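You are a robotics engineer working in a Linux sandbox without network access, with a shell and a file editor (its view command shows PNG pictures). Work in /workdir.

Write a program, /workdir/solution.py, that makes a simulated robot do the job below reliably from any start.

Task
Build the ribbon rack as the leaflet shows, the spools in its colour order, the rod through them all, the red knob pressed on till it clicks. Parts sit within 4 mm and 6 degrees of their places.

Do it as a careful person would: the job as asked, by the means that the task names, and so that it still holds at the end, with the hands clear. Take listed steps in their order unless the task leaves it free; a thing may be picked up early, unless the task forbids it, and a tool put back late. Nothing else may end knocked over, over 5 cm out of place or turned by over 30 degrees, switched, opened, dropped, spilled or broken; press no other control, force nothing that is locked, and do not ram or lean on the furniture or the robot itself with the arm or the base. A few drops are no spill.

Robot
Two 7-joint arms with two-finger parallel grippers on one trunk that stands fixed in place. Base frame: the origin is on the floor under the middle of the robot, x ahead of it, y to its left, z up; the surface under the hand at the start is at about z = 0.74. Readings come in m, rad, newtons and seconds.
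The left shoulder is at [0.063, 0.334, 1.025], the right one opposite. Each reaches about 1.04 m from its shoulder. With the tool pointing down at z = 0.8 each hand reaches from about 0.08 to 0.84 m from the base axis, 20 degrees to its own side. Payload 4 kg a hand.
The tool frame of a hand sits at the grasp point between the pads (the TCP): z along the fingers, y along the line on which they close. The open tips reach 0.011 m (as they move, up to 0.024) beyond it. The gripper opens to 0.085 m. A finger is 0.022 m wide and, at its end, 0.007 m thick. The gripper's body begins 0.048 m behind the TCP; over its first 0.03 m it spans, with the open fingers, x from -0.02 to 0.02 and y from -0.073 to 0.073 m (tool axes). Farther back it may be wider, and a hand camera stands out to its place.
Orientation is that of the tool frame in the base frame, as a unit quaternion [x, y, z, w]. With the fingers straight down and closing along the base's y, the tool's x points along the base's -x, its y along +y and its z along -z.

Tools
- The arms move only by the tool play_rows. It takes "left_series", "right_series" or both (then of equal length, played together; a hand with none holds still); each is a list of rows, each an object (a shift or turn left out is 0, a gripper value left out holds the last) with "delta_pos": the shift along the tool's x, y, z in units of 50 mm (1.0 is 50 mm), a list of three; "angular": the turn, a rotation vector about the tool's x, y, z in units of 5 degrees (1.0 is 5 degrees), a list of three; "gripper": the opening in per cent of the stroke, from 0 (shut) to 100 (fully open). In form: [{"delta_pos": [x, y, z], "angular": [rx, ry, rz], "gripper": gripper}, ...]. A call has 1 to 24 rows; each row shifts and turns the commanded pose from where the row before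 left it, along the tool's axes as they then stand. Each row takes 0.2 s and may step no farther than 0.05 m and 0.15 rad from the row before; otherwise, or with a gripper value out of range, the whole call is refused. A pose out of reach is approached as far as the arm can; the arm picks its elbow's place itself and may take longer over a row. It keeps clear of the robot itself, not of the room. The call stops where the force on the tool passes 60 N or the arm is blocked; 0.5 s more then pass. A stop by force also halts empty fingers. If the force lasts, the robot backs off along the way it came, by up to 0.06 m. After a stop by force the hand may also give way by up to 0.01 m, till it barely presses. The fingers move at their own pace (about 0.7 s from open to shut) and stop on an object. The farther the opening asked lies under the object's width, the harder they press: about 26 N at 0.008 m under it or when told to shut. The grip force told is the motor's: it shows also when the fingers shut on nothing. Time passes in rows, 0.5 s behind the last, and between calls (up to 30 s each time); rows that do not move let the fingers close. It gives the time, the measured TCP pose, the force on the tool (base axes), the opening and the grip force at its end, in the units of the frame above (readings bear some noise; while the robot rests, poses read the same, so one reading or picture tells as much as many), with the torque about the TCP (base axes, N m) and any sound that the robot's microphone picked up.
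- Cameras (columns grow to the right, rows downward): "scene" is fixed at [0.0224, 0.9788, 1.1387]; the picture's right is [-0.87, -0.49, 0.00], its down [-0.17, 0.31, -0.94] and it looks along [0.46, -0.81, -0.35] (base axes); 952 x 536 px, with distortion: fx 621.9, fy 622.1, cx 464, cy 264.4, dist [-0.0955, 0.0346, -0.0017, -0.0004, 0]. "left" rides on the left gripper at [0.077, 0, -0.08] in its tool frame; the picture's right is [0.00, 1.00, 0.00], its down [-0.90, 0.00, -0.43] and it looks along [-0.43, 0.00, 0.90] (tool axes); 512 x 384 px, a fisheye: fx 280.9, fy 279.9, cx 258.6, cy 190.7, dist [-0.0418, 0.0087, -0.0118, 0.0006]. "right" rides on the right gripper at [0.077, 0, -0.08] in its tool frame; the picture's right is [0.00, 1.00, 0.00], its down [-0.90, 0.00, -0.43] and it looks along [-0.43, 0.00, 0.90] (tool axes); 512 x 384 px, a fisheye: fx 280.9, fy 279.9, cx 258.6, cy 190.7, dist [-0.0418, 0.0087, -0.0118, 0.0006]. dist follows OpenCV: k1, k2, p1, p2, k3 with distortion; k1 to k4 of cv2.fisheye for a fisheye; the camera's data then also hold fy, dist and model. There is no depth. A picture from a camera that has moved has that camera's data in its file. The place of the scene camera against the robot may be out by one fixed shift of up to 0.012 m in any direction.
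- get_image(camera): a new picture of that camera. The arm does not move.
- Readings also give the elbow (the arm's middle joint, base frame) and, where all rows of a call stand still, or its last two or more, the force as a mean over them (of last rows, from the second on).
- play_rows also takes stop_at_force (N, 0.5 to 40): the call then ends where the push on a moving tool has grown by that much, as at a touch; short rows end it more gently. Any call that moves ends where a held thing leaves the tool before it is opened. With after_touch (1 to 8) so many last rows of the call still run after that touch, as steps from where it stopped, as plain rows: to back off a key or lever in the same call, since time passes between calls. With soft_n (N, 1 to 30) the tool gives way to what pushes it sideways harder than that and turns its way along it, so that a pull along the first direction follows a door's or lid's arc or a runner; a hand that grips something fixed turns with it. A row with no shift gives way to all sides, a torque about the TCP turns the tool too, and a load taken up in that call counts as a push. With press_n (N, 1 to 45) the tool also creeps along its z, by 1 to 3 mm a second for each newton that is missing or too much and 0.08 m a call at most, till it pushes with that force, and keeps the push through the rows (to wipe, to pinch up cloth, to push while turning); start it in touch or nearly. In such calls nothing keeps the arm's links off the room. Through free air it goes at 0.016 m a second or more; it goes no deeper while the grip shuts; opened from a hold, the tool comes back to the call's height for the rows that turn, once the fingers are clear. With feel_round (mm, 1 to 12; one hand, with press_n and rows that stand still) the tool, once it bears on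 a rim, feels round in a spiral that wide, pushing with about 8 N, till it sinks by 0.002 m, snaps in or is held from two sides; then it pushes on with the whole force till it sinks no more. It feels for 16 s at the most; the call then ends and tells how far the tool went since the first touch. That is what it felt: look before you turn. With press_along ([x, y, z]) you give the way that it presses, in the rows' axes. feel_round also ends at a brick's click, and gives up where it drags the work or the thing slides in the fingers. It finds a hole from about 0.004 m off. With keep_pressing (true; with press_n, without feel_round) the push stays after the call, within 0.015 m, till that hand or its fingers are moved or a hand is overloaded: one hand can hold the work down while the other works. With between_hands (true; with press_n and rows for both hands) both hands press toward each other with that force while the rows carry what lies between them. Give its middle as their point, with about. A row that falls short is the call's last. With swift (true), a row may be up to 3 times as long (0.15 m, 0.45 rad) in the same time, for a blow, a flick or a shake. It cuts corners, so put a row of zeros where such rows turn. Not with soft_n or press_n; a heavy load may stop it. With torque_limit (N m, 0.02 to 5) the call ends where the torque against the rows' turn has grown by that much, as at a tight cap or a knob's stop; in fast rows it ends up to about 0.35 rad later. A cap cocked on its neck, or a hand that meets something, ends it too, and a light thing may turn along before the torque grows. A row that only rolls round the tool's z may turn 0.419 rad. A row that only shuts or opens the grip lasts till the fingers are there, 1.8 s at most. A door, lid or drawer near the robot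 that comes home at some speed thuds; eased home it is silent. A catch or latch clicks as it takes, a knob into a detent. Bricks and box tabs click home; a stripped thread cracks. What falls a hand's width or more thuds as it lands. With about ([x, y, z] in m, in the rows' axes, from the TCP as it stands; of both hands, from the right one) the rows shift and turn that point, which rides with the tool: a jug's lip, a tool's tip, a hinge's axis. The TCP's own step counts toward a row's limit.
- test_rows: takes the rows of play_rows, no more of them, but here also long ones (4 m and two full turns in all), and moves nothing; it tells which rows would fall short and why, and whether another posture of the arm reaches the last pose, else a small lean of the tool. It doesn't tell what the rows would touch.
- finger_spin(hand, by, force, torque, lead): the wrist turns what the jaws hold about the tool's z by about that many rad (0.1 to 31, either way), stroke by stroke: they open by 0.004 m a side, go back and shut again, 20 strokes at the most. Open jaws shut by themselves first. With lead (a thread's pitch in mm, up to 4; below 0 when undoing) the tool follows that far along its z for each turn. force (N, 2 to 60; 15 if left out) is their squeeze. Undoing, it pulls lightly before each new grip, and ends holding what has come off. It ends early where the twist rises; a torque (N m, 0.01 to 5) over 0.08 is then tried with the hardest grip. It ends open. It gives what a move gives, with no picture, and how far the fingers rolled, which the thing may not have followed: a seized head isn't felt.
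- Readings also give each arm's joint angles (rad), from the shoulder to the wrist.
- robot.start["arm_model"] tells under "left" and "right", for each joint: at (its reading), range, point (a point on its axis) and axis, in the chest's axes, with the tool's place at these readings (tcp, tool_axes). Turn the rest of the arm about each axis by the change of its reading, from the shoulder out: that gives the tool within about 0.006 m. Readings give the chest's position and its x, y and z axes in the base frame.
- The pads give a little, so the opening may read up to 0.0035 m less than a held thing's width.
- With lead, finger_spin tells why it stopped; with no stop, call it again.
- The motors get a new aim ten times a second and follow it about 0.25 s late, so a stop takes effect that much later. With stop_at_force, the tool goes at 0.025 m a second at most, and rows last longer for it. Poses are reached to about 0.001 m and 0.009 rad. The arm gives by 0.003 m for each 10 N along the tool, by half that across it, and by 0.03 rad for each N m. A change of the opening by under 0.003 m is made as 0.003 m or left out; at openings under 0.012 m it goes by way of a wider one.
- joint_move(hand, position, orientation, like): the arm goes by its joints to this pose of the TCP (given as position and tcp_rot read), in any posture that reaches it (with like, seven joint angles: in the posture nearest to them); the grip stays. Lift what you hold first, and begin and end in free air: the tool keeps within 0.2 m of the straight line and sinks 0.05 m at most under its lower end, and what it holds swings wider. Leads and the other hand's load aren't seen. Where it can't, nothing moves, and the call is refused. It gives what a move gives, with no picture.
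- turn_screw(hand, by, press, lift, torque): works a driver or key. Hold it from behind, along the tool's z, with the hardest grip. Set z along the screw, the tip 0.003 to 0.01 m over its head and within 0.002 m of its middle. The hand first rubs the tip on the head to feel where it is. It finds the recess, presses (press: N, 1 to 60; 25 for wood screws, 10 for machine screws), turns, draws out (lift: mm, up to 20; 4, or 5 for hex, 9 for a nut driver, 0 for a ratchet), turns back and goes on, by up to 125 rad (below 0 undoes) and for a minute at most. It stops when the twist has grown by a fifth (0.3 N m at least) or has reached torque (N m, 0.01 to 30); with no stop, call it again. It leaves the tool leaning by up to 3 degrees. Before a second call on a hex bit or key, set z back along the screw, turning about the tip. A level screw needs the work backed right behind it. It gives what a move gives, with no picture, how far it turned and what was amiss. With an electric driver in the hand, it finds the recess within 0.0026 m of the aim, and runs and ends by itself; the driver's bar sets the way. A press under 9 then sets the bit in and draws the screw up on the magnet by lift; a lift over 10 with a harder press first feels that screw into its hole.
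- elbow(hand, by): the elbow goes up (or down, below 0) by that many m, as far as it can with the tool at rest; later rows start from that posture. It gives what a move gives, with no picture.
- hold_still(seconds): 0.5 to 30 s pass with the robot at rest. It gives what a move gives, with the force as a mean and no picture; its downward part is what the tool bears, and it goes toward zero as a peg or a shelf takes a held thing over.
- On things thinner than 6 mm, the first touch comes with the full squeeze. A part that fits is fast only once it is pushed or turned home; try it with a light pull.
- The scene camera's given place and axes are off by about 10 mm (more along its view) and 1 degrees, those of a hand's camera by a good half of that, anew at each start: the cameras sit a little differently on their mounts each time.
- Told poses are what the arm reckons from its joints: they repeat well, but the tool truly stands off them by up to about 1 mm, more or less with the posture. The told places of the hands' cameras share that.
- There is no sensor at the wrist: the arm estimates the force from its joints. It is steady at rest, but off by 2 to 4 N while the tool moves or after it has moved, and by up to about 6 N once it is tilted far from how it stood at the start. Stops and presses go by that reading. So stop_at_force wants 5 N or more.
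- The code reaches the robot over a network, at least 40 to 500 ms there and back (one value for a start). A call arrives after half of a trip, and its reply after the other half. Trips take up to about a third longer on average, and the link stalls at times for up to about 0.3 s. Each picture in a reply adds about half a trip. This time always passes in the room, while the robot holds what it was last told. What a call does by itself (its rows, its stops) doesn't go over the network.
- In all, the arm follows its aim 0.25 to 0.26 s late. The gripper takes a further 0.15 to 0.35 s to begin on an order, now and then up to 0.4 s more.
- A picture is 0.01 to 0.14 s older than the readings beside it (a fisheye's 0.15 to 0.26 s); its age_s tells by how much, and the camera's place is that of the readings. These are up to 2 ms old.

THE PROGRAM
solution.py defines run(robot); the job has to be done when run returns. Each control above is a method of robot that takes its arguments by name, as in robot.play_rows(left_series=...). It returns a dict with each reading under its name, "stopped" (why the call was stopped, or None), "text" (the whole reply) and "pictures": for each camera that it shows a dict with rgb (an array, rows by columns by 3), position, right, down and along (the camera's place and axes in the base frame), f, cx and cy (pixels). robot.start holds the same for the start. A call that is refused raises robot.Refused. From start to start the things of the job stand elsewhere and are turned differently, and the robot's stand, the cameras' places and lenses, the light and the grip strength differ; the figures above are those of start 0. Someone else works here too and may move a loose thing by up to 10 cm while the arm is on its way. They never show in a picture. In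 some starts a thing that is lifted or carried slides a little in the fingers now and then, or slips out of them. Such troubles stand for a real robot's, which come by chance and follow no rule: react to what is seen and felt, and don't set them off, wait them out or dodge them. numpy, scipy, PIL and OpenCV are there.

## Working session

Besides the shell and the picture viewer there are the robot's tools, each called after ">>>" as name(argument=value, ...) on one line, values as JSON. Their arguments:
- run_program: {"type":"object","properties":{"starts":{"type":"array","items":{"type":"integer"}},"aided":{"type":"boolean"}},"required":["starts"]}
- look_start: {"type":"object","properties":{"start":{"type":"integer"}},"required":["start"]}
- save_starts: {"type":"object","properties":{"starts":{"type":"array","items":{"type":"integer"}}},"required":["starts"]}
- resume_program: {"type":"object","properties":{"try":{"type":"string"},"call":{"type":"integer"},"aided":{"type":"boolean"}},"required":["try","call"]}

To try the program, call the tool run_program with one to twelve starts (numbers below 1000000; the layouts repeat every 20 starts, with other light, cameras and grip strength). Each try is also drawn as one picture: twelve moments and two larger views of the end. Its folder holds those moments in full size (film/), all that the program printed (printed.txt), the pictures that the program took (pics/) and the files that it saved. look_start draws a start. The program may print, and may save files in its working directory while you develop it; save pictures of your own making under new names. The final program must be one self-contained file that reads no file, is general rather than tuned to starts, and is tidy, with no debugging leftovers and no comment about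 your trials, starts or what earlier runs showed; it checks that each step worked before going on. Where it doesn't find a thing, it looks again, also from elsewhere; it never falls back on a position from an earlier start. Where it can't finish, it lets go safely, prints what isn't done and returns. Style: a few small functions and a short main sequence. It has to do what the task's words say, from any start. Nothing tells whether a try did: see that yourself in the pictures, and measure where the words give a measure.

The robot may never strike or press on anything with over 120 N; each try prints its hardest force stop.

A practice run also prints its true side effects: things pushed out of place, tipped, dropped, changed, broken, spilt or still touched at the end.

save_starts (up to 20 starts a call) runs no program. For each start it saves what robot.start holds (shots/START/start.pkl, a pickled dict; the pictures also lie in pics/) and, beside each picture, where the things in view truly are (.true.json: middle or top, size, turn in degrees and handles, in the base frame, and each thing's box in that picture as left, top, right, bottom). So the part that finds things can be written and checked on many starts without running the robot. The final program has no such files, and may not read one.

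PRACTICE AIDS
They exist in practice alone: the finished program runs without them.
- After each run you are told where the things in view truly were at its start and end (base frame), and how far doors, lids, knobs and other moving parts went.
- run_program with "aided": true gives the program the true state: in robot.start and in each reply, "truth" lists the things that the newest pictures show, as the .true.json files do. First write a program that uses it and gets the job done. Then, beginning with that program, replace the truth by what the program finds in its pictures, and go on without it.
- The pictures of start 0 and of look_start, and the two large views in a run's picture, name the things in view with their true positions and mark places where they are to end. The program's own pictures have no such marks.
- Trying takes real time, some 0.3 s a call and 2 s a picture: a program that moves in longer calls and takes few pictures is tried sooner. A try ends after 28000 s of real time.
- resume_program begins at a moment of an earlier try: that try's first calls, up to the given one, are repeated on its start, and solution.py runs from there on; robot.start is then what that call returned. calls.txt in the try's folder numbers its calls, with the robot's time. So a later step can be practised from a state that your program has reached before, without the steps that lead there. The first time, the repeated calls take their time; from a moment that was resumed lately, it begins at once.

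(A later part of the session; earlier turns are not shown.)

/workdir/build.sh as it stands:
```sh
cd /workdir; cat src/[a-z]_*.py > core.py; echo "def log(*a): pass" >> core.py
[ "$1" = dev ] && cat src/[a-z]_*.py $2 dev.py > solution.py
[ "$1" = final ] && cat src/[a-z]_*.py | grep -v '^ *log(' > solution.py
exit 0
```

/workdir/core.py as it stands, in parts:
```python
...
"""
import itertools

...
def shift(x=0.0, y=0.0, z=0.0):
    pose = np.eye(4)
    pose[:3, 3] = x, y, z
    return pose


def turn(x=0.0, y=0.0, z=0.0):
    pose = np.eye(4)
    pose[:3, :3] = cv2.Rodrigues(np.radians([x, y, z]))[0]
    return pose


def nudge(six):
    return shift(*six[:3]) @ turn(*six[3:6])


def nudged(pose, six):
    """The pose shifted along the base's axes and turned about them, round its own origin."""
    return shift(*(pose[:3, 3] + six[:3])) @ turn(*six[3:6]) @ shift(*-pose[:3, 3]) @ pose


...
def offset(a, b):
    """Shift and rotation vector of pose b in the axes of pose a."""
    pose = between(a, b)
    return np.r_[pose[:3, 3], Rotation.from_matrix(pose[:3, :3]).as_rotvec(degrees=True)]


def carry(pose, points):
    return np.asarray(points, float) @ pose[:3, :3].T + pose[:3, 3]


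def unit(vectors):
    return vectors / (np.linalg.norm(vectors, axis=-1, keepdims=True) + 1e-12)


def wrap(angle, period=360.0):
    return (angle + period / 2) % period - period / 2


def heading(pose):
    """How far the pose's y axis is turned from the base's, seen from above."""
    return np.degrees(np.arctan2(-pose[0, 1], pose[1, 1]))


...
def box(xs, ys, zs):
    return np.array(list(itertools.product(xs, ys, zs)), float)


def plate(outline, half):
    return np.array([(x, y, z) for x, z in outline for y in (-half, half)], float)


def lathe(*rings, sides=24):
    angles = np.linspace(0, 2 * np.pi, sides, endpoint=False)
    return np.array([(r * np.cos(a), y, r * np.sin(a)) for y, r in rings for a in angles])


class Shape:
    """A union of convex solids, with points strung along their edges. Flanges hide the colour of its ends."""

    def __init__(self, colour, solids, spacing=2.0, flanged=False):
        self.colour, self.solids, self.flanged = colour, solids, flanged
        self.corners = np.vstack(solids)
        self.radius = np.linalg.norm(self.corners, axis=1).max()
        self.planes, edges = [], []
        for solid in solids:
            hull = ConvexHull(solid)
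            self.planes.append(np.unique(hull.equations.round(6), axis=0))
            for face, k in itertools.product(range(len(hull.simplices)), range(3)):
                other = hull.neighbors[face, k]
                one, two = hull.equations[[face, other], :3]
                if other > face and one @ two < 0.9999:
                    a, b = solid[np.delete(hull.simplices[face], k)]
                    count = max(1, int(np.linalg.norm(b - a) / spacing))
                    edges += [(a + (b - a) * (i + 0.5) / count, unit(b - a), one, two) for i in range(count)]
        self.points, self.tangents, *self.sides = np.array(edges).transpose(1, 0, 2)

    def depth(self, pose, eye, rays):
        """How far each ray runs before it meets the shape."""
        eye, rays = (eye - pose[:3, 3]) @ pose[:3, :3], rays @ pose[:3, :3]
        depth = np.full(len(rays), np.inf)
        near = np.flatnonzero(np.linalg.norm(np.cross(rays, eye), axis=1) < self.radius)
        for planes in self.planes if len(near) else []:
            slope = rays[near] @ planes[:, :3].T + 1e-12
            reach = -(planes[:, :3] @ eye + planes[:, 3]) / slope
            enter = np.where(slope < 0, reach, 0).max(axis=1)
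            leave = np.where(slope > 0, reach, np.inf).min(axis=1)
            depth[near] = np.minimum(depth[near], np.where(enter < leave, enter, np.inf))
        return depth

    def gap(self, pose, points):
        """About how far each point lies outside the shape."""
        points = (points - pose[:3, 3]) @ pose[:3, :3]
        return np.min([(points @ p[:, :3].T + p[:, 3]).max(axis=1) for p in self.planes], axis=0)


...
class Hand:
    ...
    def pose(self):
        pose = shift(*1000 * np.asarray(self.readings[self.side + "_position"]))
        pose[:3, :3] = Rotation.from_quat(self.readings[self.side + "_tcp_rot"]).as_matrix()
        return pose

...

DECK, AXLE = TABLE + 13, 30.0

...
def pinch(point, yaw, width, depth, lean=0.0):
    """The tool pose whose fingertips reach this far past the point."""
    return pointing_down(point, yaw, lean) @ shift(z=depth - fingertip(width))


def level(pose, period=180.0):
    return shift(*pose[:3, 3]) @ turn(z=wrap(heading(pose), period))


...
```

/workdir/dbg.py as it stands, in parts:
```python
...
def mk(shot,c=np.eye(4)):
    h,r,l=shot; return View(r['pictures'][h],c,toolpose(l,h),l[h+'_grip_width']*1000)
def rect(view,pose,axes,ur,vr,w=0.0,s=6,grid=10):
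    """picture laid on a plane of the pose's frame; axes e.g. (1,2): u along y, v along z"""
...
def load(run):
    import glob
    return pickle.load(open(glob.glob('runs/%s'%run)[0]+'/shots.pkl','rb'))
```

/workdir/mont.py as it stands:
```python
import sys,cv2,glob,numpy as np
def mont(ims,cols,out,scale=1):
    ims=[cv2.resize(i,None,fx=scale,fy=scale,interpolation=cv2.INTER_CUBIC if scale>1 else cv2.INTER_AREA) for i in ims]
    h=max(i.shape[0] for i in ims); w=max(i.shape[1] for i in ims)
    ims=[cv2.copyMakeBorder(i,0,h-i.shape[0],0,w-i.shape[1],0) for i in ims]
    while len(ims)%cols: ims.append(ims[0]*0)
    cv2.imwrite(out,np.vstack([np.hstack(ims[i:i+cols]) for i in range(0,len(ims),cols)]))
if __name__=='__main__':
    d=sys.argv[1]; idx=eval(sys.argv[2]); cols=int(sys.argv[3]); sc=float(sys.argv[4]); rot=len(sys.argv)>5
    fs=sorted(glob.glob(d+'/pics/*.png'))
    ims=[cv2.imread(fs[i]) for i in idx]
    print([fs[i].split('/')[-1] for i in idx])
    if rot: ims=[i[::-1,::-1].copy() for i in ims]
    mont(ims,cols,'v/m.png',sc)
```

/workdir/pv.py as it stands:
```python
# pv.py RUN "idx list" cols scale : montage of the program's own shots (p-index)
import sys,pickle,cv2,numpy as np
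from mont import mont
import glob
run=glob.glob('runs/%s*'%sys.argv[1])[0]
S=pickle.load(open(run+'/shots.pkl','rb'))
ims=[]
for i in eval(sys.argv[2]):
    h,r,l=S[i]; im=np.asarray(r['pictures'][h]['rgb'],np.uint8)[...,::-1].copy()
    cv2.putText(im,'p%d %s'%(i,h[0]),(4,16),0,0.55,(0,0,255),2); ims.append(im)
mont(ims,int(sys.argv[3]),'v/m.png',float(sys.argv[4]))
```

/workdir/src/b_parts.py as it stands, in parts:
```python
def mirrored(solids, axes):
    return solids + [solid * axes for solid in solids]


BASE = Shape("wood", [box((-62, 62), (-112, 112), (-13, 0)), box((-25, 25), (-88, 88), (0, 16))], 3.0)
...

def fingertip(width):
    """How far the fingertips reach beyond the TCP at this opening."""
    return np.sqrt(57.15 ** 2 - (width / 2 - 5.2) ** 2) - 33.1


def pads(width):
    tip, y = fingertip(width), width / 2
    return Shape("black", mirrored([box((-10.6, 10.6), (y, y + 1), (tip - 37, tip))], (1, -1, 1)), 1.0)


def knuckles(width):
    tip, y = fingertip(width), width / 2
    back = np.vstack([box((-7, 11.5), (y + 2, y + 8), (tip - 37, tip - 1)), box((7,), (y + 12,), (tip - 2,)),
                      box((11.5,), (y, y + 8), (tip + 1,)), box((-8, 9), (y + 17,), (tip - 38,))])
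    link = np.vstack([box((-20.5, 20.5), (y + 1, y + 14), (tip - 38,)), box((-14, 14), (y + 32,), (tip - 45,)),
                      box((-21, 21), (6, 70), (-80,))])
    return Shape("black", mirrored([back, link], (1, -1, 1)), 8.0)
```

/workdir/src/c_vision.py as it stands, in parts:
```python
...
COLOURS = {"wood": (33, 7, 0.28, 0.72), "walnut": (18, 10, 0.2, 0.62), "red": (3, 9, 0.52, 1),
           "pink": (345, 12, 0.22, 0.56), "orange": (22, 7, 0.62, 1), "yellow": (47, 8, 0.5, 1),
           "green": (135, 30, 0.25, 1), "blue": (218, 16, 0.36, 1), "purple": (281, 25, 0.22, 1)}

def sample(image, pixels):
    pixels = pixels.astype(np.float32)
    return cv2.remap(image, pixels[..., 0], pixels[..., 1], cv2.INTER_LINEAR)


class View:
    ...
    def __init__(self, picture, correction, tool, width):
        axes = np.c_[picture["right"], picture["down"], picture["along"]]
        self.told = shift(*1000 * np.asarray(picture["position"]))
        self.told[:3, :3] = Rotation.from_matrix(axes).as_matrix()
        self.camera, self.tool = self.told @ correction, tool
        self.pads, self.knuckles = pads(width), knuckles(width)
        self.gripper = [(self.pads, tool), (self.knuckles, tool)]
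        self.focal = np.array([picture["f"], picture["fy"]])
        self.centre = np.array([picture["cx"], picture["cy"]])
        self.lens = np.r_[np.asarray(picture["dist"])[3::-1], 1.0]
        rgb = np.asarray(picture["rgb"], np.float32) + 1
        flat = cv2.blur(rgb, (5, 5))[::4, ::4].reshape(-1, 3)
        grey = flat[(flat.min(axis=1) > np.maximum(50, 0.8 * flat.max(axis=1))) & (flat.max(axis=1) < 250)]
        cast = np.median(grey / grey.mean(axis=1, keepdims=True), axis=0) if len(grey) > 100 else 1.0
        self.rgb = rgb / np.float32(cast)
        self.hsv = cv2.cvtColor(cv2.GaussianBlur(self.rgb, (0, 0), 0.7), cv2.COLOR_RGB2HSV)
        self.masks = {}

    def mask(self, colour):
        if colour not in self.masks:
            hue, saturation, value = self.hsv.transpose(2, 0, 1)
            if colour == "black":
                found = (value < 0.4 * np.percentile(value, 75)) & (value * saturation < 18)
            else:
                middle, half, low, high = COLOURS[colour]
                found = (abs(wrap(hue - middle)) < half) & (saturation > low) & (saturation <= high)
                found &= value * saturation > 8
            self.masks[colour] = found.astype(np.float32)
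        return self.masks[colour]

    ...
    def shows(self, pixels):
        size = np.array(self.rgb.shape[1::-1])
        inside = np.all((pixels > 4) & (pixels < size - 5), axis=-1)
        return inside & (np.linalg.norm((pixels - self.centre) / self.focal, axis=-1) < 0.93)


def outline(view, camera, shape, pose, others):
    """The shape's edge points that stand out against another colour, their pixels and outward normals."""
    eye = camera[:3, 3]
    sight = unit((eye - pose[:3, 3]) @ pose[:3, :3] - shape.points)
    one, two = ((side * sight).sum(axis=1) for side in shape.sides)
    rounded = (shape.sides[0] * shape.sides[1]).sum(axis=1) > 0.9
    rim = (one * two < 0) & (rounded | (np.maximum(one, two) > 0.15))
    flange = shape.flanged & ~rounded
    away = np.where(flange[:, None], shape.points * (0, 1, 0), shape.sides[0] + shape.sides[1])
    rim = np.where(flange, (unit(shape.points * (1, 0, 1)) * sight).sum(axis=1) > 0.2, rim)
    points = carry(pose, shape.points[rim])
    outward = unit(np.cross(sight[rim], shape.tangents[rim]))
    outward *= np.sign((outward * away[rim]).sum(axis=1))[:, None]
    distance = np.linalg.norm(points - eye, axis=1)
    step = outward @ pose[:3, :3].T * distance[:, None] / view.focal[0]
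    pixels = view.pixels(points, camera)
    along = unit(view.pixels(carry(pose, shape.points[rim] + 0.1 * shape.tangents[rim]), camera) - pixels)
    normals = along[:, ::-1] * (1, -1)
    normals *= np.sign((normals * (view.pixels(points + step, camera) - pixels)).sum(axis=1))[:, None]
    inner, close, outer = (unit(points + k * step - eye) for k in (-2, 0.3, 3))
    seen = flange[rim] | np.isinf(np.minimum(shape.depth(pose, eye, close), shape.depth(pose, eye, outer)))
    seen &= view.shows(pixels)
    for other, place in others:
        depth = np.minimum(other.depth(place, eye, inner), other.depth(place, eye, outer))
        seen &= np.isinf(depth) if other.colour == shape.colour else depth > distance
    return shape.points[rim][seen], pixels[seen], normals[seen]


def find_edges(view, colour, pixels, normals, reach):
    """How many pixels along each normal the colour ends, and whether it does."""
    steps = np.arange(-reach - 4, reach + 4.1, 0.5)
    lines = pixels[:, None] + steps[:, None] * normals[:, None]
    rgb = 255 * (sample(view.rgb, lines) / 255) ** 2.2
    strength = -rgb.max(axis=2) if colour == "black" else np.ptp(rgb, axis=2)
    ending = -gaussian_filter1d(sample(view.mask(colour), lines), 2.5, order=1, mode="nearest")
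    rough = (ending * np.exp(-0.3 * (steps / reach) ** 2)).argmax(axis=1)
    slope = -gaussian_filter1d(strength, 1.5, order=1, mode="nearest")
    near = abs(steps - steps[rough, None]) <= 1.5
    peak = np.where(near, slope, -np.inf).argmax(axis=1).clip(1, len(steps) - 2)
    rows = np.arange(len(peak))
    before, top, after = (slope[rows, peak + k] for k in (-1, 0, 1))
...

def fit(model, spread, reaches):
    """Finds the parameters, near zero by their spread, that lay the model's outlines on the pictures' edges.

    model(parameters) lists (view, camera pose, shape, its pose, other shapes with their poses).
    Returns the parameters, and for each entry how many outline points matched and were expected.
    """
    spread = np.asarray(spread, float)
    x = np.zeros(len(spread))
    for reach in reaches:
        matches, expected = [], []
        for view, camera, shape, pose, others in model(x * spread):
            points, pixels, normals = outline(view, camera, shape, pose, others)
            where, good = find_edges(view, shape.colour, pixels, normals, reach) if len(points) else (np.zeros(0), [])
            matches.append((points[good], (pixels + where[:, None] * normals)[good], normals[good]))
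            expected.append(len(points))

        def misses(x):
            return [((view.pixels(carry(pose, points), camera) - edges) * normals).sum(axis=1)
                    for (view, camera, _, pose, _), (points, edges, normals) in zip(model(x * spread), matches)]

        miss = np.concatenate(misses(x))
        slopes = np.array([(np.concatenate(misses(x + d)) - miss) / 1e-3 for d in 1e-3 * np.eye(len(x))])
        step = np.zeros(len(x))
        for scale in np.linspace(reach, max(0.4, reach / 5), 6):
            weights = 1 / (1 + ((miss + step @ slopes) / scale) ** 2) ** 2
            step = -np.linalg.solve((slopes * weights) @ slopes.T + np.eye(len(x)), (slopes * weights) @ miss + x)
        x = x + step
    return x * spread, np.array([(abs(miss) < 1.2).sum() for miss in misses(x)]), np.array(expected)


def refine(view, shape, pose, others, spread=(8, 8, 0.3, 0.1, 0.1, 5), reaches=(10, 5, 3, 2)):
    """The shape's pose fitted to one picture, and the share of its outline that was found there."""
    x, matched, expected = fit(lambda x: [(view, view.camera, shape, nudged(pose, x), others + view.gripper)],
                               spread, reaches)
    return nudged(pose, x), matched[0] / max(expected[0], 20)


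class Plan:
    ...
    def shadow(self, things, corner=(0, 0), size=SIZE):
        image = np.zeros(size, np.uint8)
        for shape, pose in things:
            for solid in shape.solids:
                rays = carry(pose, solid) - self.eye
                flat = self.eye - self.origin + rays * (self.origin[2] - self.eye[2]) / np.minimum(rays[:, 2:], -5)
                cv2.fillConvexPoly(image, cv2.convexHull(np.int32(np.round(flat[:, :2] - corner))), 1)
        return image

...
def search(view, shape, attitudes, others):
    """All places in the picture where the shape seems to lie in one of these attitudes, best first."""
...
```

View /workdir/v/m.png

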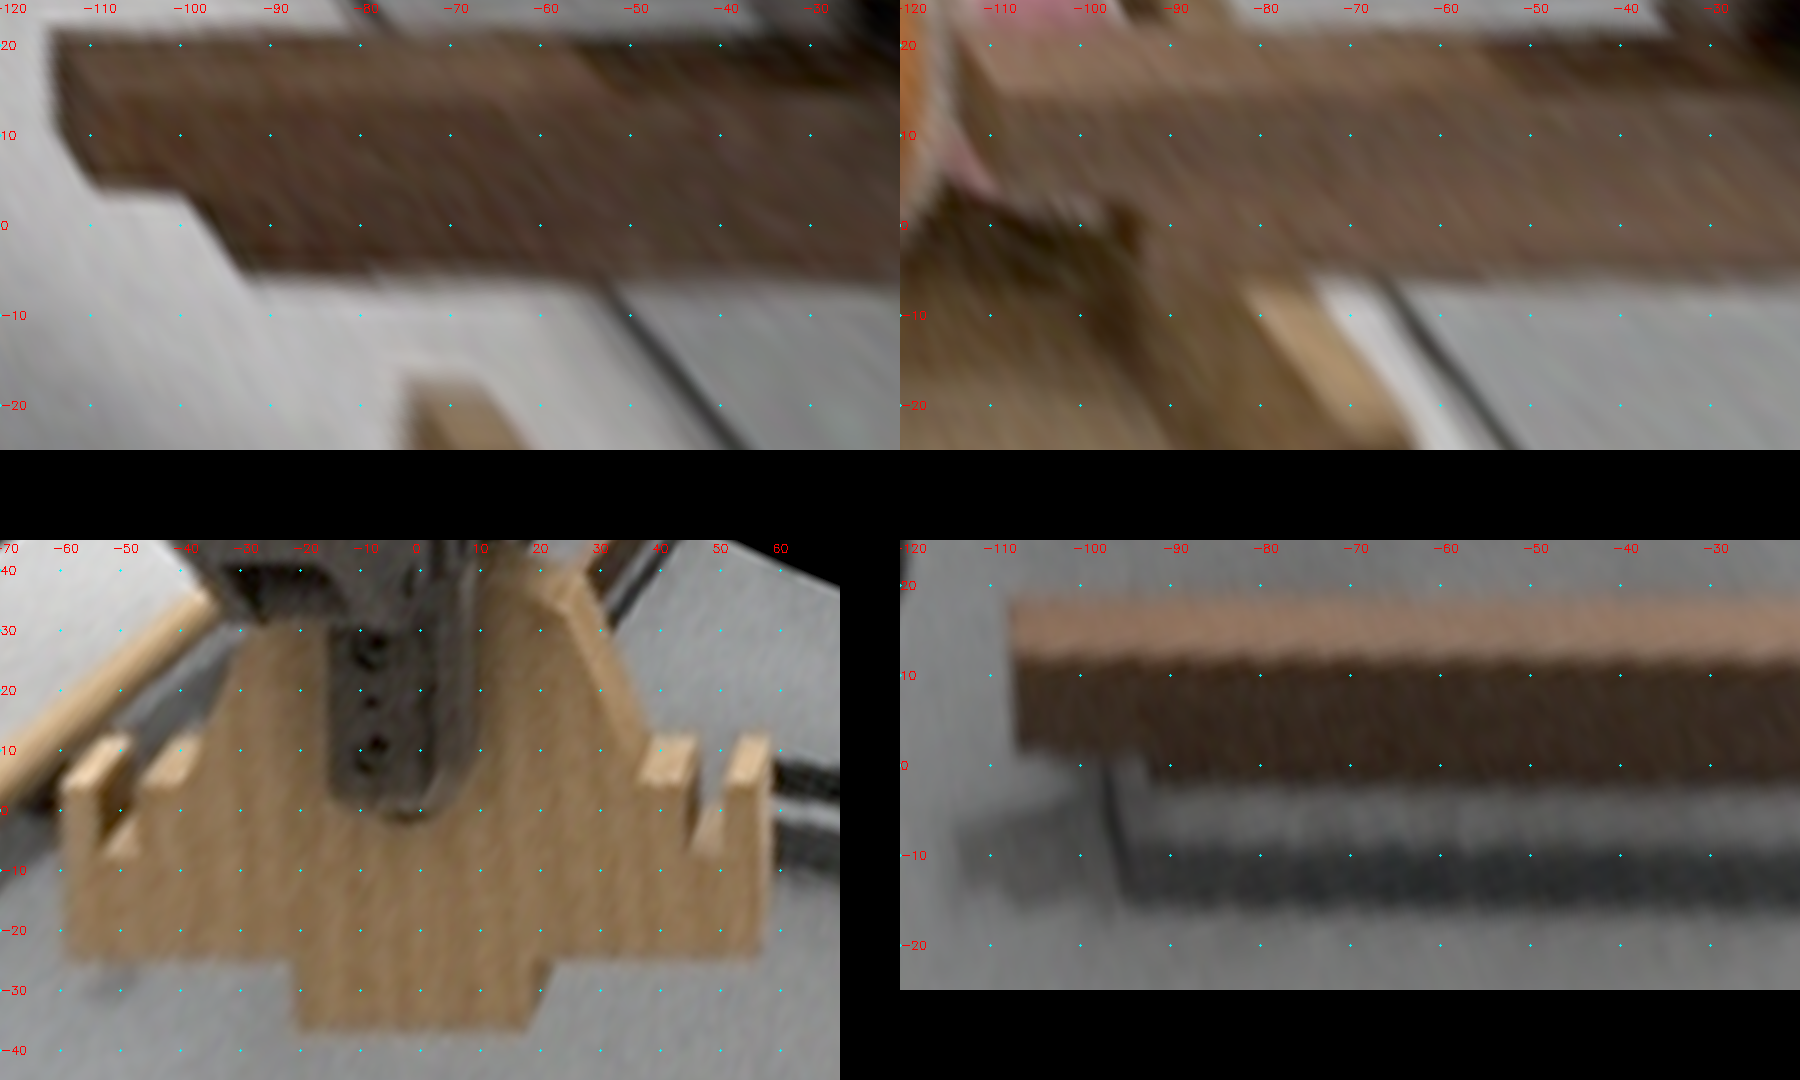

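```bash
cd /workdir
python - <<'EOF'
import re
s=open('src/a_geometry.py').read()
s=s.replace('''    """A union of convex solids, with points strung along their edges. Flanges hide the colour of its ends."""

    def __init__(self, colour, solids, spacing=2.0, flanged=False):
        self.colour, self.solids, self.flanged = colour, solids, flanged
        self.corners = np.vstack(solids)
''','''    """Convex solids in one colour, and trim in another, with points strung along their edges."""

    def __init__(self, colour, solids, trim=(), spacing=2.0, floor=-np.inf):
        self.colour, self.solids = colour, [*solids, *trim]
        self.colours = [colour] * len(solids) + [None] * len(trim)
        self.corners = np.vstack(self.solids)
''').replace("for solid in solids:\n            hull","for solid in self.solids:\n            hull")
s=s.replace('''        self.points, self.tangents, *self.sides = np.array(edges).transpose(1, 0, 2)
''','''        self.points, self.tangents, *self.sides = np.array([e for e in edges if e[0][2] > floor]).transpose(1, 0, 2)
''')
a=s.index('    def depth(');b=s.index('    def gap(')
s=s[:a]+'''    def depths(self, pose, eye, rays):
        """How far each ray runs before it meets each of the solids."""
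        eye, rays = (eye - pose[:3, 3]) @ pose[:3, :3], rays @ pose[:3, :3]
        depths = np.full((len(self.solids), len(rays)), np.inf)
        near = np.flatnonzero(eye @ eye - (rays @ eye) ** 2 < self.radius ** 2)
        for depth, planes in zip(depths, self.planes) if len(near) else ():
            slope = rays[near] @ planes[:, :3].T + 1e-12
            reach = -(planes[:, :3] @ eye + planes[:, 3]) / slope
            enter = np.where(slope < 0, reach, 0).max(axis=1)
            depth[near] = np.where(enter < np.where(slope > 0, reach, np.inf).min(axis=1), enter, np.inf)
        return depths

'''+s[b:]
open('src/a_geometry.py','w').write(s)

s=open('src/b_parts.py').read()
a=s.index('BASE = ');b=s.index('def fingertip')
s=s[:a]+'''BASE = Shape("wood", [box((-62, 62), (-112, 112), (-14, 0)), box((-25, 25), (-88, 88), (0, 15))], spacing=3, floor=-1)
END = Shape("wood", [plate([(-37, -26), (37, -26), (37, 4), (26, 30), (13, 38), (-13, 38), (-26, 30), (-37, 4)], 5),
                     box((-20, 20), (-5, 5), (-38, -20)), box((-58, 58), (-5, 5), (-26, -8))]
            + mirrored([box((30, 46), (-5, 5), (-20, 4)), box((52, 58), (-5, 5), (-20, 4))], (-1, 1, 1)))
BAR = Shape("walnut", [box((-2.5, 2.5), (-106, 106), (-1, 11)), box((-2.5, 2.5), (-90, 90), (-11, -1))], spacing=1.5)
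ROD = Shape("wood", [lathe((-121, 2.5), (-115, 6), (100, 6)), lathe((97, 13), (119, 13), (121, 11))])
KNOB = Shape("red", [lathe((-12, 11), (-10, 13), (10, 13), (12, 11))], spacing=1.5)
ORDER = ("pink", "orange", "yellow", "green", "blue", "purple")
SPOOLS = {colour: Shape(colour, [lathe((-10.5, 27.5), (10.5, 27.5), sides=48)],
                        mirrored([lathe((10.5, 29), (12, 29), sides=48)], (1, -1, 1)), 1.8) for colour in ORDER}


'''+s[b:]
a=s.index('def pads')
s=s[:a]+'''@functools.lru_cache(maxsize=None)
def gripper(width):
    tip, y = fingertip(width), width / 2
    pad = box((-10.6, 10.6), (y, y + 7), (tip - 37, tip))
    back = np.vstack([box((-7, 11.5), (y + 2, y + 8), (tip - 37, tip - 1)), box((7,), (y + 12,), (tip - 2,)),
                      box((-8, 9), (y + 17,), (tip - 38,))])
    link = np.vstack([box((-20.5, 20.5), (y + 1, y + 14), (tip - 38,)), box((-14, 14), (y + 32,), (tip - 45,)),
                      box((-21, 21), (6, 70), (-80,))])
    return Shape("black", mirrored([pad, back, link], (1, -1, 1)), spacing=6)
'''
open('src/b_parts.py','w').write(s)
s=open('src/a_geometry.py').read().replace("import itertools","import functools\nimport itertools");open('src/a_geometry.py','w').write(s)

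s=open('src/c_vision.py').read()
s=s.replace('''        self.pads, self.knuckles = pads(width), knuckles(width)
        self.gripper = [(self.pads, tool), (self.knuckles, tool)]
''','''        self.gripper = [(gripper(round(width)), tool)]
''')
a=s.index('            if colour == "black":');b=s.index('            self.masks[colour] = found')
s=s[:a]+'''            middle, half, low, high = COLOURS[colour]
            found = (abs(wrap(hue - middle)) < half) & (saturation > low) & (saturation <= high)
            found &= value * saturation > 8
'''+s[b:]
a=s.index('def outline');b=s.index('def fit(')
s=s[:a]+'''def outline(view, camera, shape, pose, others):
    """The shape's edge points at which its colour is seen to end, their pixels and outward normals."""
    eye = camera[:3, 3]
    sight = unit((eye - pose[:3, 3]) @ pose[:3, :3] - shape.points)
    one, two = ((side * sight).sum(axis=1) for side in shape.sides)
    rounded = (shape.sides[0] * shape.sides[1]).sum(axis=1) > 0.9
    keep = np.where(rounded, one * two < 0, np.maximum(one, two) > 0.15)
    keep &= view.shows(view.pixels(carry(pose, shape.points), camera))
    points, tangents = carry(pose, shape.points[keep]), shape.tangents[keep] @ pose[:3, :3].T
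    distance = np.linalg.norm(points - eye, axis=1)
    step = unit(np.cross(points - eye, tangents)) * distance[:, None] / view.focal[0]
    rays = np.vstack([unit(points + k * step - eye) for k in (-2.5, -0.2, 0.2, 2.5)])
    things = [(shape, pose)] + others
    depths = np.vstack([np.full((1, len(rays)), 1e6)] + [s.depths(p, eye, rays) for s, p in things])
    first = depths.argmin(axis=0).reshape(4, -1)
    own = np.array([False] + [c == shape.colour for s, _ in things for c in s.colours])[first]
    hidden = (first > len(shape.solids)) & (depths.min(axis=0).reshape(4, -1) < distance)
    seen = (own[0] == own[1]) & (own[1] != own[2]) & (own[2] == own[3]) & ~hidden.any(axis=0)
    pixels = view.pixels(points, camera)
    normals = unit(view.pixels(points + 0.1 * tangents, camera) - pixels)[:, ::-1] * (1, -1)
    outward = view.pixels(points + np.where(own[0], 1, -1)[:, None] * step, camera) - pixels
    normals *= np.sign((normals * outward).sum(axis=1))[:, None]
    return shape.points[keep][seen], pixels[seen], normals[seen]


def find_edges(view, colour, pixels, normals, reach):
    """How many pixels along each normal the colour ends, and whether it does."""
    steps, rows = np.arange(-reach - 4, reach + 4.1, 0.5), np.arange(len(pixels))
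    lines = pixels[:, None] + steps[:, None] * normals[:, None]
    light = 255 * (sample(view.rgb, lines) / 255) ** 2.2
    ending = -gaussian_filter1d(sample(view.mask(colour), lines), 2.5, order=1, mode="nearest")
    rough = (ending * np.exp(-0.3 * (steps / reach) ** 2)).argmax(axis=1)
    beyond = steps - steps[rough, None]
    if MODE[0]:
        contrast = unit((light * (-np.sign(beyond) * (abs(beyond) < 2.6))[..., None]).sum(axis=1))
        strength = (light * contrast[:, None]).sum(axis=2)
    else:
        strength = np.ptp(light, axis=2)
    slope = -gaussian_filter1d(strength, 1.5, order=1, mode="nearest")
    peak = np.where(abs(beyond) <= 1.5, slope, -np.inf).argmax(axis=1).clip(1, len(steps) - 2)
    before, top, after = (slope[rows, peak + k] for k in (-1, 0, 1))
    where = steps[peak] + (0.25 * (after - before) / np.maximum(2 * top - before - after, 1e-6)).clip(-0.5, 0.5)
    return where, (ending[rows, rough] > 0.09) & (top > 0.1) & (abs(where) <= reach)
MODE=[1]

'''+s[b:]
s=s.replace('''            for solid in shape.solids:
                rays''','''            solids = sorted(zip(shape.solids, shape.colours), key=lambda s: -np.linalg.norm(carry(pose, s[0]).mean(axis=0) - self.eye))
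            for solid, colour in solids:
                rays''').replace("corner))), 1)","corner))), int(bool(colour)))")
open('src/c_vision.py','w').write(s)
s=open('src/e_task.py').read().replace("TABLE + 13,","TABLE + 14,");open('src/e_task.py','w').write(s)
EOF
sh build.sh; cat > t5.py <<'EOF'
from dbg import *
import core,time
def cal(S,idx,zs=0.05,js=0.3):
    views=[mk(S[i]) for i in idx]
    base=level(search(views[0],BASE,[shift(z=754)],[])[0][2]); base[2,3]=754
    def model(x):
        return [(v, shift(*x[12 + 3 * i:15 + 3 * i]) @ v.told @ nudge(x), BASE, nudged(base, x[6:]), v.gripper) for i, v in enumerate(views)]
    x,m,e=fit(model,[6, 6, 6, 0.7, 0.7, 0.7, 9, 9, zs, 0.05, 0.05, 3] + [js] * 3 * len(views),(20,20,12,6,3,2,2))
    r=[]
    for v,c,s,p,o in model(x):
        P,px,n=outline(v,c,s,p,o); w,g=find_edges(v,'wood',px,n,2); r.append(w[g])
    print(x[:6],m,e-m,nudged(base,x[6:])[:3,3],'%.2f'%heading(nudged(base,x[6:])),'mean',np.array([a.mean() for a in r]),'rms %.2f'%np.concatenate(r).std(),'j %.2f'%x[12:].std())
    return nudge(x),nudged(base,x[6:])
if __name__=='__main__':
  S=load('006_start2')
  for m in (0,1):
    MODE[0]=m
    cr,_=cal(S,range(0,6)); cl,_=cal(S,range(7,13))
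    for i,col,p in ((28,'pink',(353,-237)),(35,'orange',(462,-197)),(42,'yellow',(439.5,-315)),(49,'green',(364.5,-178)),(56,'blue',(330.5,-355)),(63,'purple',(451.5,-256))):
        P=shift(*p,775)@turn(z=-11);o=[]
        for j in (6,i,i+1):
            q,sh=refine(mk(S[j],cr),SPOOLS[col],nudged(P,[2,2,0,0,0,2]),[]); o+=[offset(P,q)[[0,1,5]],'%.2f'%sh]
        print(col,*o)
EOF
python t5.py
```

```text
[ 4.05  1.9  -6.85  0.33  0.14 -0.17] [115 157 216 230 215 159] [1 0 1 0 1 0] [424.42  19.4  754.  ] 2.92 mean [-0.04 -0.05 -0.08 -0.04  0.03 -0.08] rms 0.28 j 0.20
[ 1.57 -0.49 -1.01 -0.07 -0.97  0.09] [115 118 170 230 200 206] [0 0 0 0 0 0] [425.07  18.42 754.  ] 2.57 mean [ 0.04 -0.09 -0.08  0.04  0.11 -0.11] rms 0.26 j 0.17
pink [-0.89 -0.7   0.24] 1.00 [-1.25 -0.67 -0.29] 0.79 [-1.55 -1.87 -1.02] 0.69
orange [-1.13 -1.31  0.3 ] 0.69 [-0.52  0.34  0.51] 0.66 [-0.95 -0.07 -0.42] 0.62
yellow [-0.85  0.66  0.7 ] 0.71 [-0.76  0.43  0.11] 0.70 [-1.   -0.25 -0.69] 0.63
green [-1.53 -1.89 -0.13] 0.55 [ 0.81 -2.73  0.87] 0.61 [ 0.07 -2.64  0.97] 0.56
blue [-1.08 -1.08 -1.34] 0.93 [-0.41 -1.17  0.08] 0.98 [ 0.2  -1.84  0.56] 0.86
purple [-2.28 -1.74  0.04] 0.62 [-0.82 -2.32 -0.35] 0.61 [-0.88 -2.57 -0.59] 0.63
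[ 4.    1.78 -6.89  0.3   0.15 -0.16] [115 157 216 230 214 159] [1 0 1 0 1 0] [424.42  19.36 754.  ] 2.90 mean [-0.07 -0.08 -0.13 -0.09 -0.01 -0.09] rms 0.34 j 0.20
[ 1.56 -0.5  -1.2  -0.06 -0.95  0.09] [107 118 170 230 200 206] [8 0 0 0 0 0] [425.11  18.44 754.  ] 2.57 mean [-0.13 -0.13 -0.13  0.03  0.11 -0.12] rms 0.37 j 0.17
pink [-1.16 -2.43  0.94] 0.60 [-1.57 -1.11 -0.42] 0.79 [-1.76 -1.1  -0.56] 0.83
orange [-0.98  0.18  0.45] 0.88 [-0.25 -0.36  0.98] 0.70 [-0.99 -0.56 -0.16] 0.62
yellow [-0.76  0.07  0.05] 0.79 [-0.47 -0.13  0.83] 0.64 [-1.09 -0.69 -0.43] 0.63
green [-1.6  -0.01  0.25] 0.97 [-0.18 -0.77 -0.03] 0.67 [-0.78 -0.75 -0.13] 0.63
blue [-1.24 -0.84  1.53] 0.96 [-0.49 -0.44  0.19] 0.72 [ 0.06 -0.98  0.58] 0.59
purple [-1.95 -0.29  0.57] 0.94 [-0.65 -0.51  0.37] 0.70 [-1.14 -0.94 -0.58] 0.63
```

```bash
cd /workdir && cat >> dbg.py <<'EOF'
def show(v,shape,pose,others=(),scale=5,reach=3,pad=12):
    P,px,n=outline(v,v.camera,shape,pose,list(others)+v.gripper)
    im=cv2.resize(np.clip(255*(v.rgb[...,::-1]/255)**0.7,0,255).astype(np.uint8),None,fx=scale,fy=scale,interpolation=cv2.INTER_CUBIC)
    if len(P):
        w,g=find_edges(v,shape.colour,px,n,reach)
        for (u,w_),c in [(p,(0,255,0)) for p in px]+[(p,(0,0,255)) for p in (px+w[:,None]*n)[g]]:
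            cv2.circle(im,(int(round((u+.5)*scale-.5)),int(round((w_+.5)*scale-.5))),1,c,-1)
    q=v.pixels(carry(pose,shape.corners)); lo=np.clip(q.min(0)-pad,0,[490,360]).astype(int)*scale; hi=np.maximum(q.max(0)+pad,20).astype(int)*scale
    return im[lo[1]:hi[1],lo[0]:hi[0]]
EOF
cat > t6.py <<'EOF'
from dbg import *
S=load('006_start2')
cr=nudge([4.03,1.91,-6.85,0.33,0.14,-0.16]); cl=nudge([1.53,-0.5,-1.02,-0.07,-0.96,0.08])
ims=[]
for i,col,p in ((28,'pink',(353,-237)),(35,'orange',(462,-197)),(49,'green',(364.5,-178))):
    v=mk(S[i+1],cr); q,sh=refine(v,SPOOLS[col],shift(*p,775)@turn(z=-11),[]); ims.append(show(v,SPOOLS[col],q,scale=4))
for i,col,p,h in ((30,'pink',(432,-136,861),2.9),(37,'orange',(432,-137,860),2.6),(51,'green',(432,-134,859),2.9)):
    v=mk(S[i],cr); ims.append(show(v,SPOOLS[col],shift(*p)@turn(z=h),scale=4))
mont(ims,3,'v/m.png')
EOF
python t6.py
```

```text
(no output)
```

View /workdir/v/m.png

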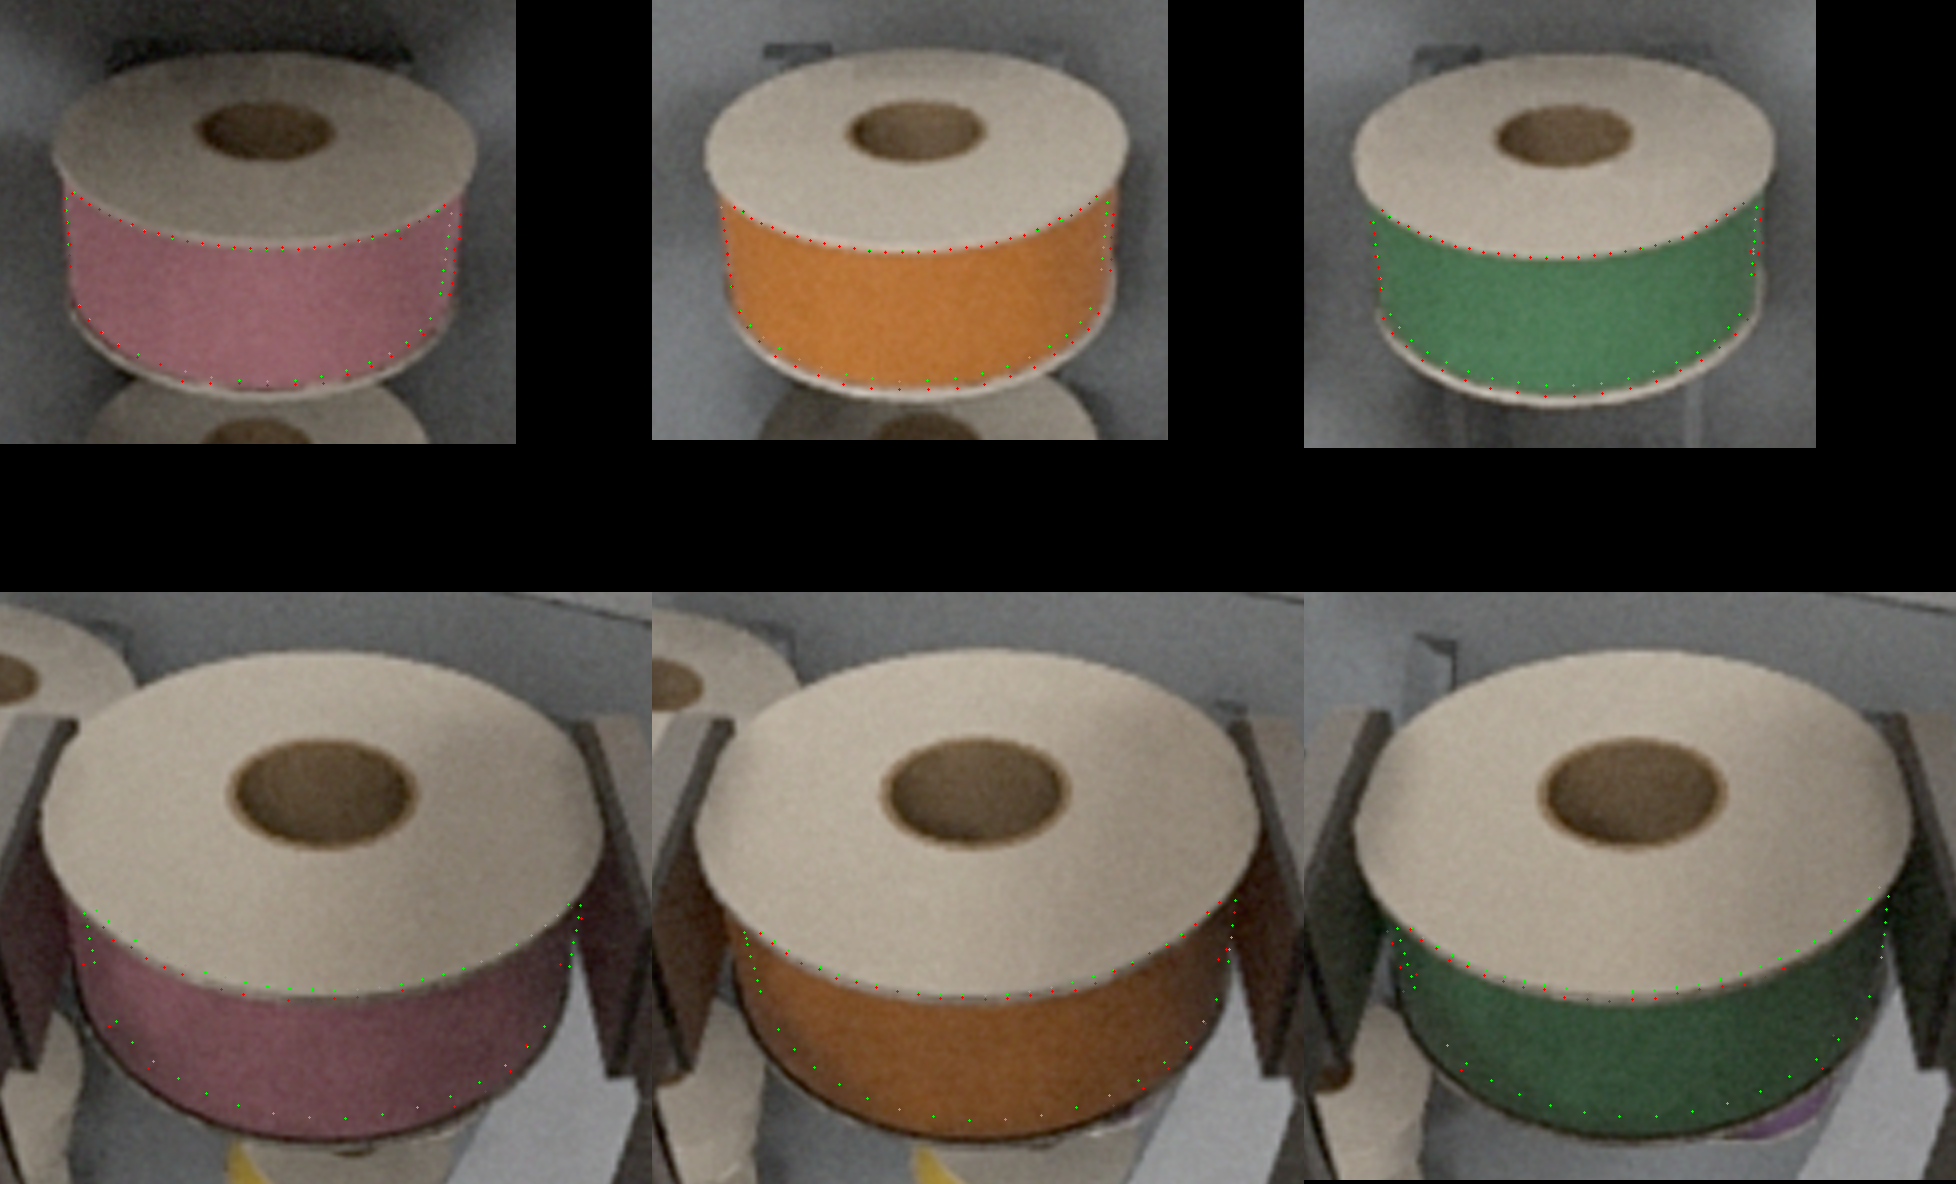

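```bash
cd /workdir && python - <<'EOF'
s=open('src/a_geometry.py').read()
s=s.replace('''"""Convex solids in one colour, and trim in another, with points strung along their edges."""''','''"""Convex solids in one colour, and maybe some of card, with points strung along their edges."""''')
s=s.replace("trim","card").replace("[None] * len(card)",'["card"] * len(card)')
open('src/a_geometry.py','w').write(s)
s=open('src/c_vision.py').read()
s=s.replace('''"purple": (281, 25, 0.22, 1)}''','''"purple": (281, 25, 0.22, 1),
           "card": (36, 20, 0.08, 0.32)}''')
s=s.replace("int(bool(colour))","int(colour == shape.colour)")
a=s.index('    own = np.array([False]');b=s.index('def fit(')
s=s[:a]+'''    colours = np.array([""] + [colour for s, _ in things for colour in s.colours])[first]
    hidden = (first > len(shape.solids)) & (depths.min(axis=0).reshape(4, -1) < distance)
    rank = ((first > 0) & (first <= len(shape.solids))) * (1 + (colours == shape.colour))
    seen = (colours[0] == colours[1]) & (colours[1] != colours[2]) & (colours[2] == colours[3])
    seen &= (rank[1] != rank[2]) & ~hidden.any(axis=0)
    pixels = view.pixels(points, camera)
    normals = unit(view.pixels(points + 0.1 * tangents, camera) - pixels)[:, ::-1] * (1, -1)
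    outward = view.pixels(points + np.sign(rank[1] - rank[2])[:, None] * step, camera) - pixels
    normals *= np.sign((normals * outward).sum(axis=1))[:, None]
    return shape.points[keep][seen], pixels[seen], normals[seen], np.where(rank[1] > rank[2], *colours[1:3])[seen]


def find_edges(view, pixels, normals, colours, reach):
    """How many pixels along each normal its colour ends, and whether it does."""
    if not len(pixels):
        return np.zeros(0), np.zeros(0, bool)
    steps, rows = np.arange(-reach - 4, reach + 4.1, 0.5), np.arange(len(pixels))
    lines = pixels[:, None] + steps[:, None] * normals[:, None]
    inside = sum(sample(view.mask(colour), lines) * (colours == colour)[:, None] for colour in set(colours))
    ending = -gaussian_filter1d(inside, 2.5, order=1, mode="nearest")
    rough = (ending * np.exp(-0.3 * (steps / reach) ** 2)).argmax(axis=1)
    beyond = steps - steps[rough, None]
    light = 255 * (sample(view.rgb, lines) / 255) ** 2.2
    contrast = unit((light * (-np.sign(beyond) * (abs(beyond) < 2.6))[..., None]).sum(axis=1))
    contrast[colours == "wood"] = 1, 0, -1
    slope = -gaussian_filter1d((light * contrast[:, None]).sum(axis=2), 1.5, order=1, mode="nearest")
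    peak = np.where(abs(beyond) <= 1.5, slope, -np.inf).argmax(axis=1).clip(1, len(steps) - 2)
    before, top, after = (slope[rows, peak + k] for k in (-1, 0, 1))
    where = steps[peak] + (0.25 * (after - before) / np.maximum(2 * top - before - after, 1e-6)).clip(-0.5, 0.5)
    return where, (ending[rows, rough] > 0.09) & (top > 0.1) & (abs(where) <= reach)


'''+s[b:]
s=s.replace('''            points, pixels, normals = outline(view, camera, shape, pose, others)
            where, good = find_edges(view, shape.colour, pixels, normals, reach) if len(points) else (np.zeros(0), [])
''','''            points, pixels, normals, colours = outline(view, camera, shape, pose, others)
            where, good = find_edges(view, pixels, normals, colours, reach)
''')
open('src/c_vision.py','w').write(s)
s=open('dbg.py').read().replace("P,px,n=outline","P,px,n,cs=outline").replace("find_edges(v,shape.colour,px,n,reach)","find_edges(v,px,n,cs,reach)");open('dbg.py','w').write(s)
s=open('t5.py').read().replace("P,px,n=outline","P,px,n,cs=outline").replace("find_edges(v,'wood',px,n,2)","find_edges(v,px,n,cs,2)");open('t5.py','w').write(s)
EOF
sh build.sh; cat > t6.py <<'EOF'
from dbg import *
import time
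S=load('006_start2')
cr=nudge([4.03,1.91,-6.85,0.33,0.14,-0.16]); cl=nudge([1.53,-0.5,-1.02,-0.07,-0.96,0.08])
D=((28,'pink',(353,-237)),(35,'orange',(462,-197)),(42,'yellow',(439.5,-315)),(49,'green',(364.5,-178)),(56,'blue',(330.5,-355)),(63,'purple',(451.5,-256)))
V={j:mk(S[j],cr) for d in D for j in (d[0]+1,d[0]+2)}
for r in (27.8,28.2,28.6):
  for hw in (10.5,10.8,11.1):
    sh=[];hs=[];t=time.time()
    for i,col,p in D:
        sp=Shape(col,[lathe((-hw,r),(hw,r),sides=48)],mirrored([lathe((hw,29),(12,29),sides=48)],(1,-1,1)),1.8)
        P=shift(*p,775)@turn(z=-11)
        q,s=refine(V[i+1],sp,P,[],(3,3,1,.1,.1,3),(4,2,2)); sh.append(np.r_[s,offset(P,q)[:3]])
        v=V[i+2]; G=v.tool@np.linalg.inv(pinch((0,0,0),270,58,12))
        q,s=refine(v,sp,G,[],(1,3,3,3,.1,.5),(12,6,3,2,2)); hs.append(np.r_[s,offset(G,q)])
    print(r,hw,np.mean(sh,0),np.mean(hs,0),'%.1f'%(time.time()-t))
EOF
python t6.py
```

```text
27.8 10.5 [ 0.86 -0.53 -0.56  1.09] [ 0.53 -0.5  -2.33  1.83 -1.14  0.05 -0.1 ] 0.8
27.8 10.8 [ 0.94 -0.53 -0.55  1.18] [ 0.55 -0.58 -2.73  1.41 -0.68  0.03 -0.08] 0.7
27.8 11.1 [ 0.93 -0.55 -0.59  1.26] [ 0.57 -0.64 -3.12  1.02 -0.31  0.02 -0.05] 0.7
28.2 10.5 [ 0.93 -0.53 -0.65  0.9 ] [ 0.57 -0.49 -2.7   1.23 -0.93  0.04 -0.07] 0.5
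28.2 10.8 [ 0.93 -0.55 -0.66  0.93] [ 0.59 -0.48 -3.19  0.76 -0.5   0.03 -0.03] 0.5
28.2 11.1 [ 0.96 -0.54 -0.73  0.94] [ 0.61 -0.52 -3.72  0.25 -0.    0.01  0.01] 0.4
28.6 10.5 [ 0.9  -0.53 -0.77  0.53] [ 0.63 -0.52 -3.24  0.57 -0.65  0.03 -0.02] 0.4
28.6 10.8 [ 0.91 -0.54 -0.81  0.52] [ 0.67 -0.5  -3.38  0.55 -0.38  0.02 -0.01] 0.4
28.6 11.1 [ 0.88 -0.54 -0.71  0.99] [ 0.69 -0.52 -3.37  0.65 -0.26  0.02 -0.03] 0.4
```

```bash
cd /workdir && sed -i 's/lathe((-10.5, 27.5), (10.5, 27.5), sides=48)/lathe((-11, 28.3), (11, 28.3), sides=48)/; s/lathe((10.5, 29), (12, 29)/lathe((11, 29), (12, 29)/' src/b_parts.py && sh build.sh && cat > t6.py <<'EOF'
from dbg import *
S=load('006_start2')
cr=nudge([4.03,1.91,-6.85,0.33,0.14,-0.16]); cl=nudge([1.53,-0.5,-1.02,-0.07,-0.96,0.08])
ims=[]
for i,col in ((30,'pink'),(44,'yellow'),(58,'blue')):
    v=mk(S[i],cr); G=v.tool@np.linalg.inv(pinch((0,0,0),270,58,12))
    q,s=refine(v,SPOOLS[col],G,[],(1,3,3,3,.1,.5),(12,6,3,2,2)); print(s,offset(G,q))
    ims.append(show(v,SPOOLS[col],q,scale=4,pad=5))
mont(ims,3,'v/m.png')
EOF
python t6.py
```

```text
0.6583333333333333 [-0.74 -4.39  0.23  0.04 -0.   -0.33]
0.624 [-0.59 -3.7   0.96 -0.78  0.04 -0.18]
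0.32558139534883723 [-0.11 -3.32  0.03 -0.45  0.05 -0.1 ]
```

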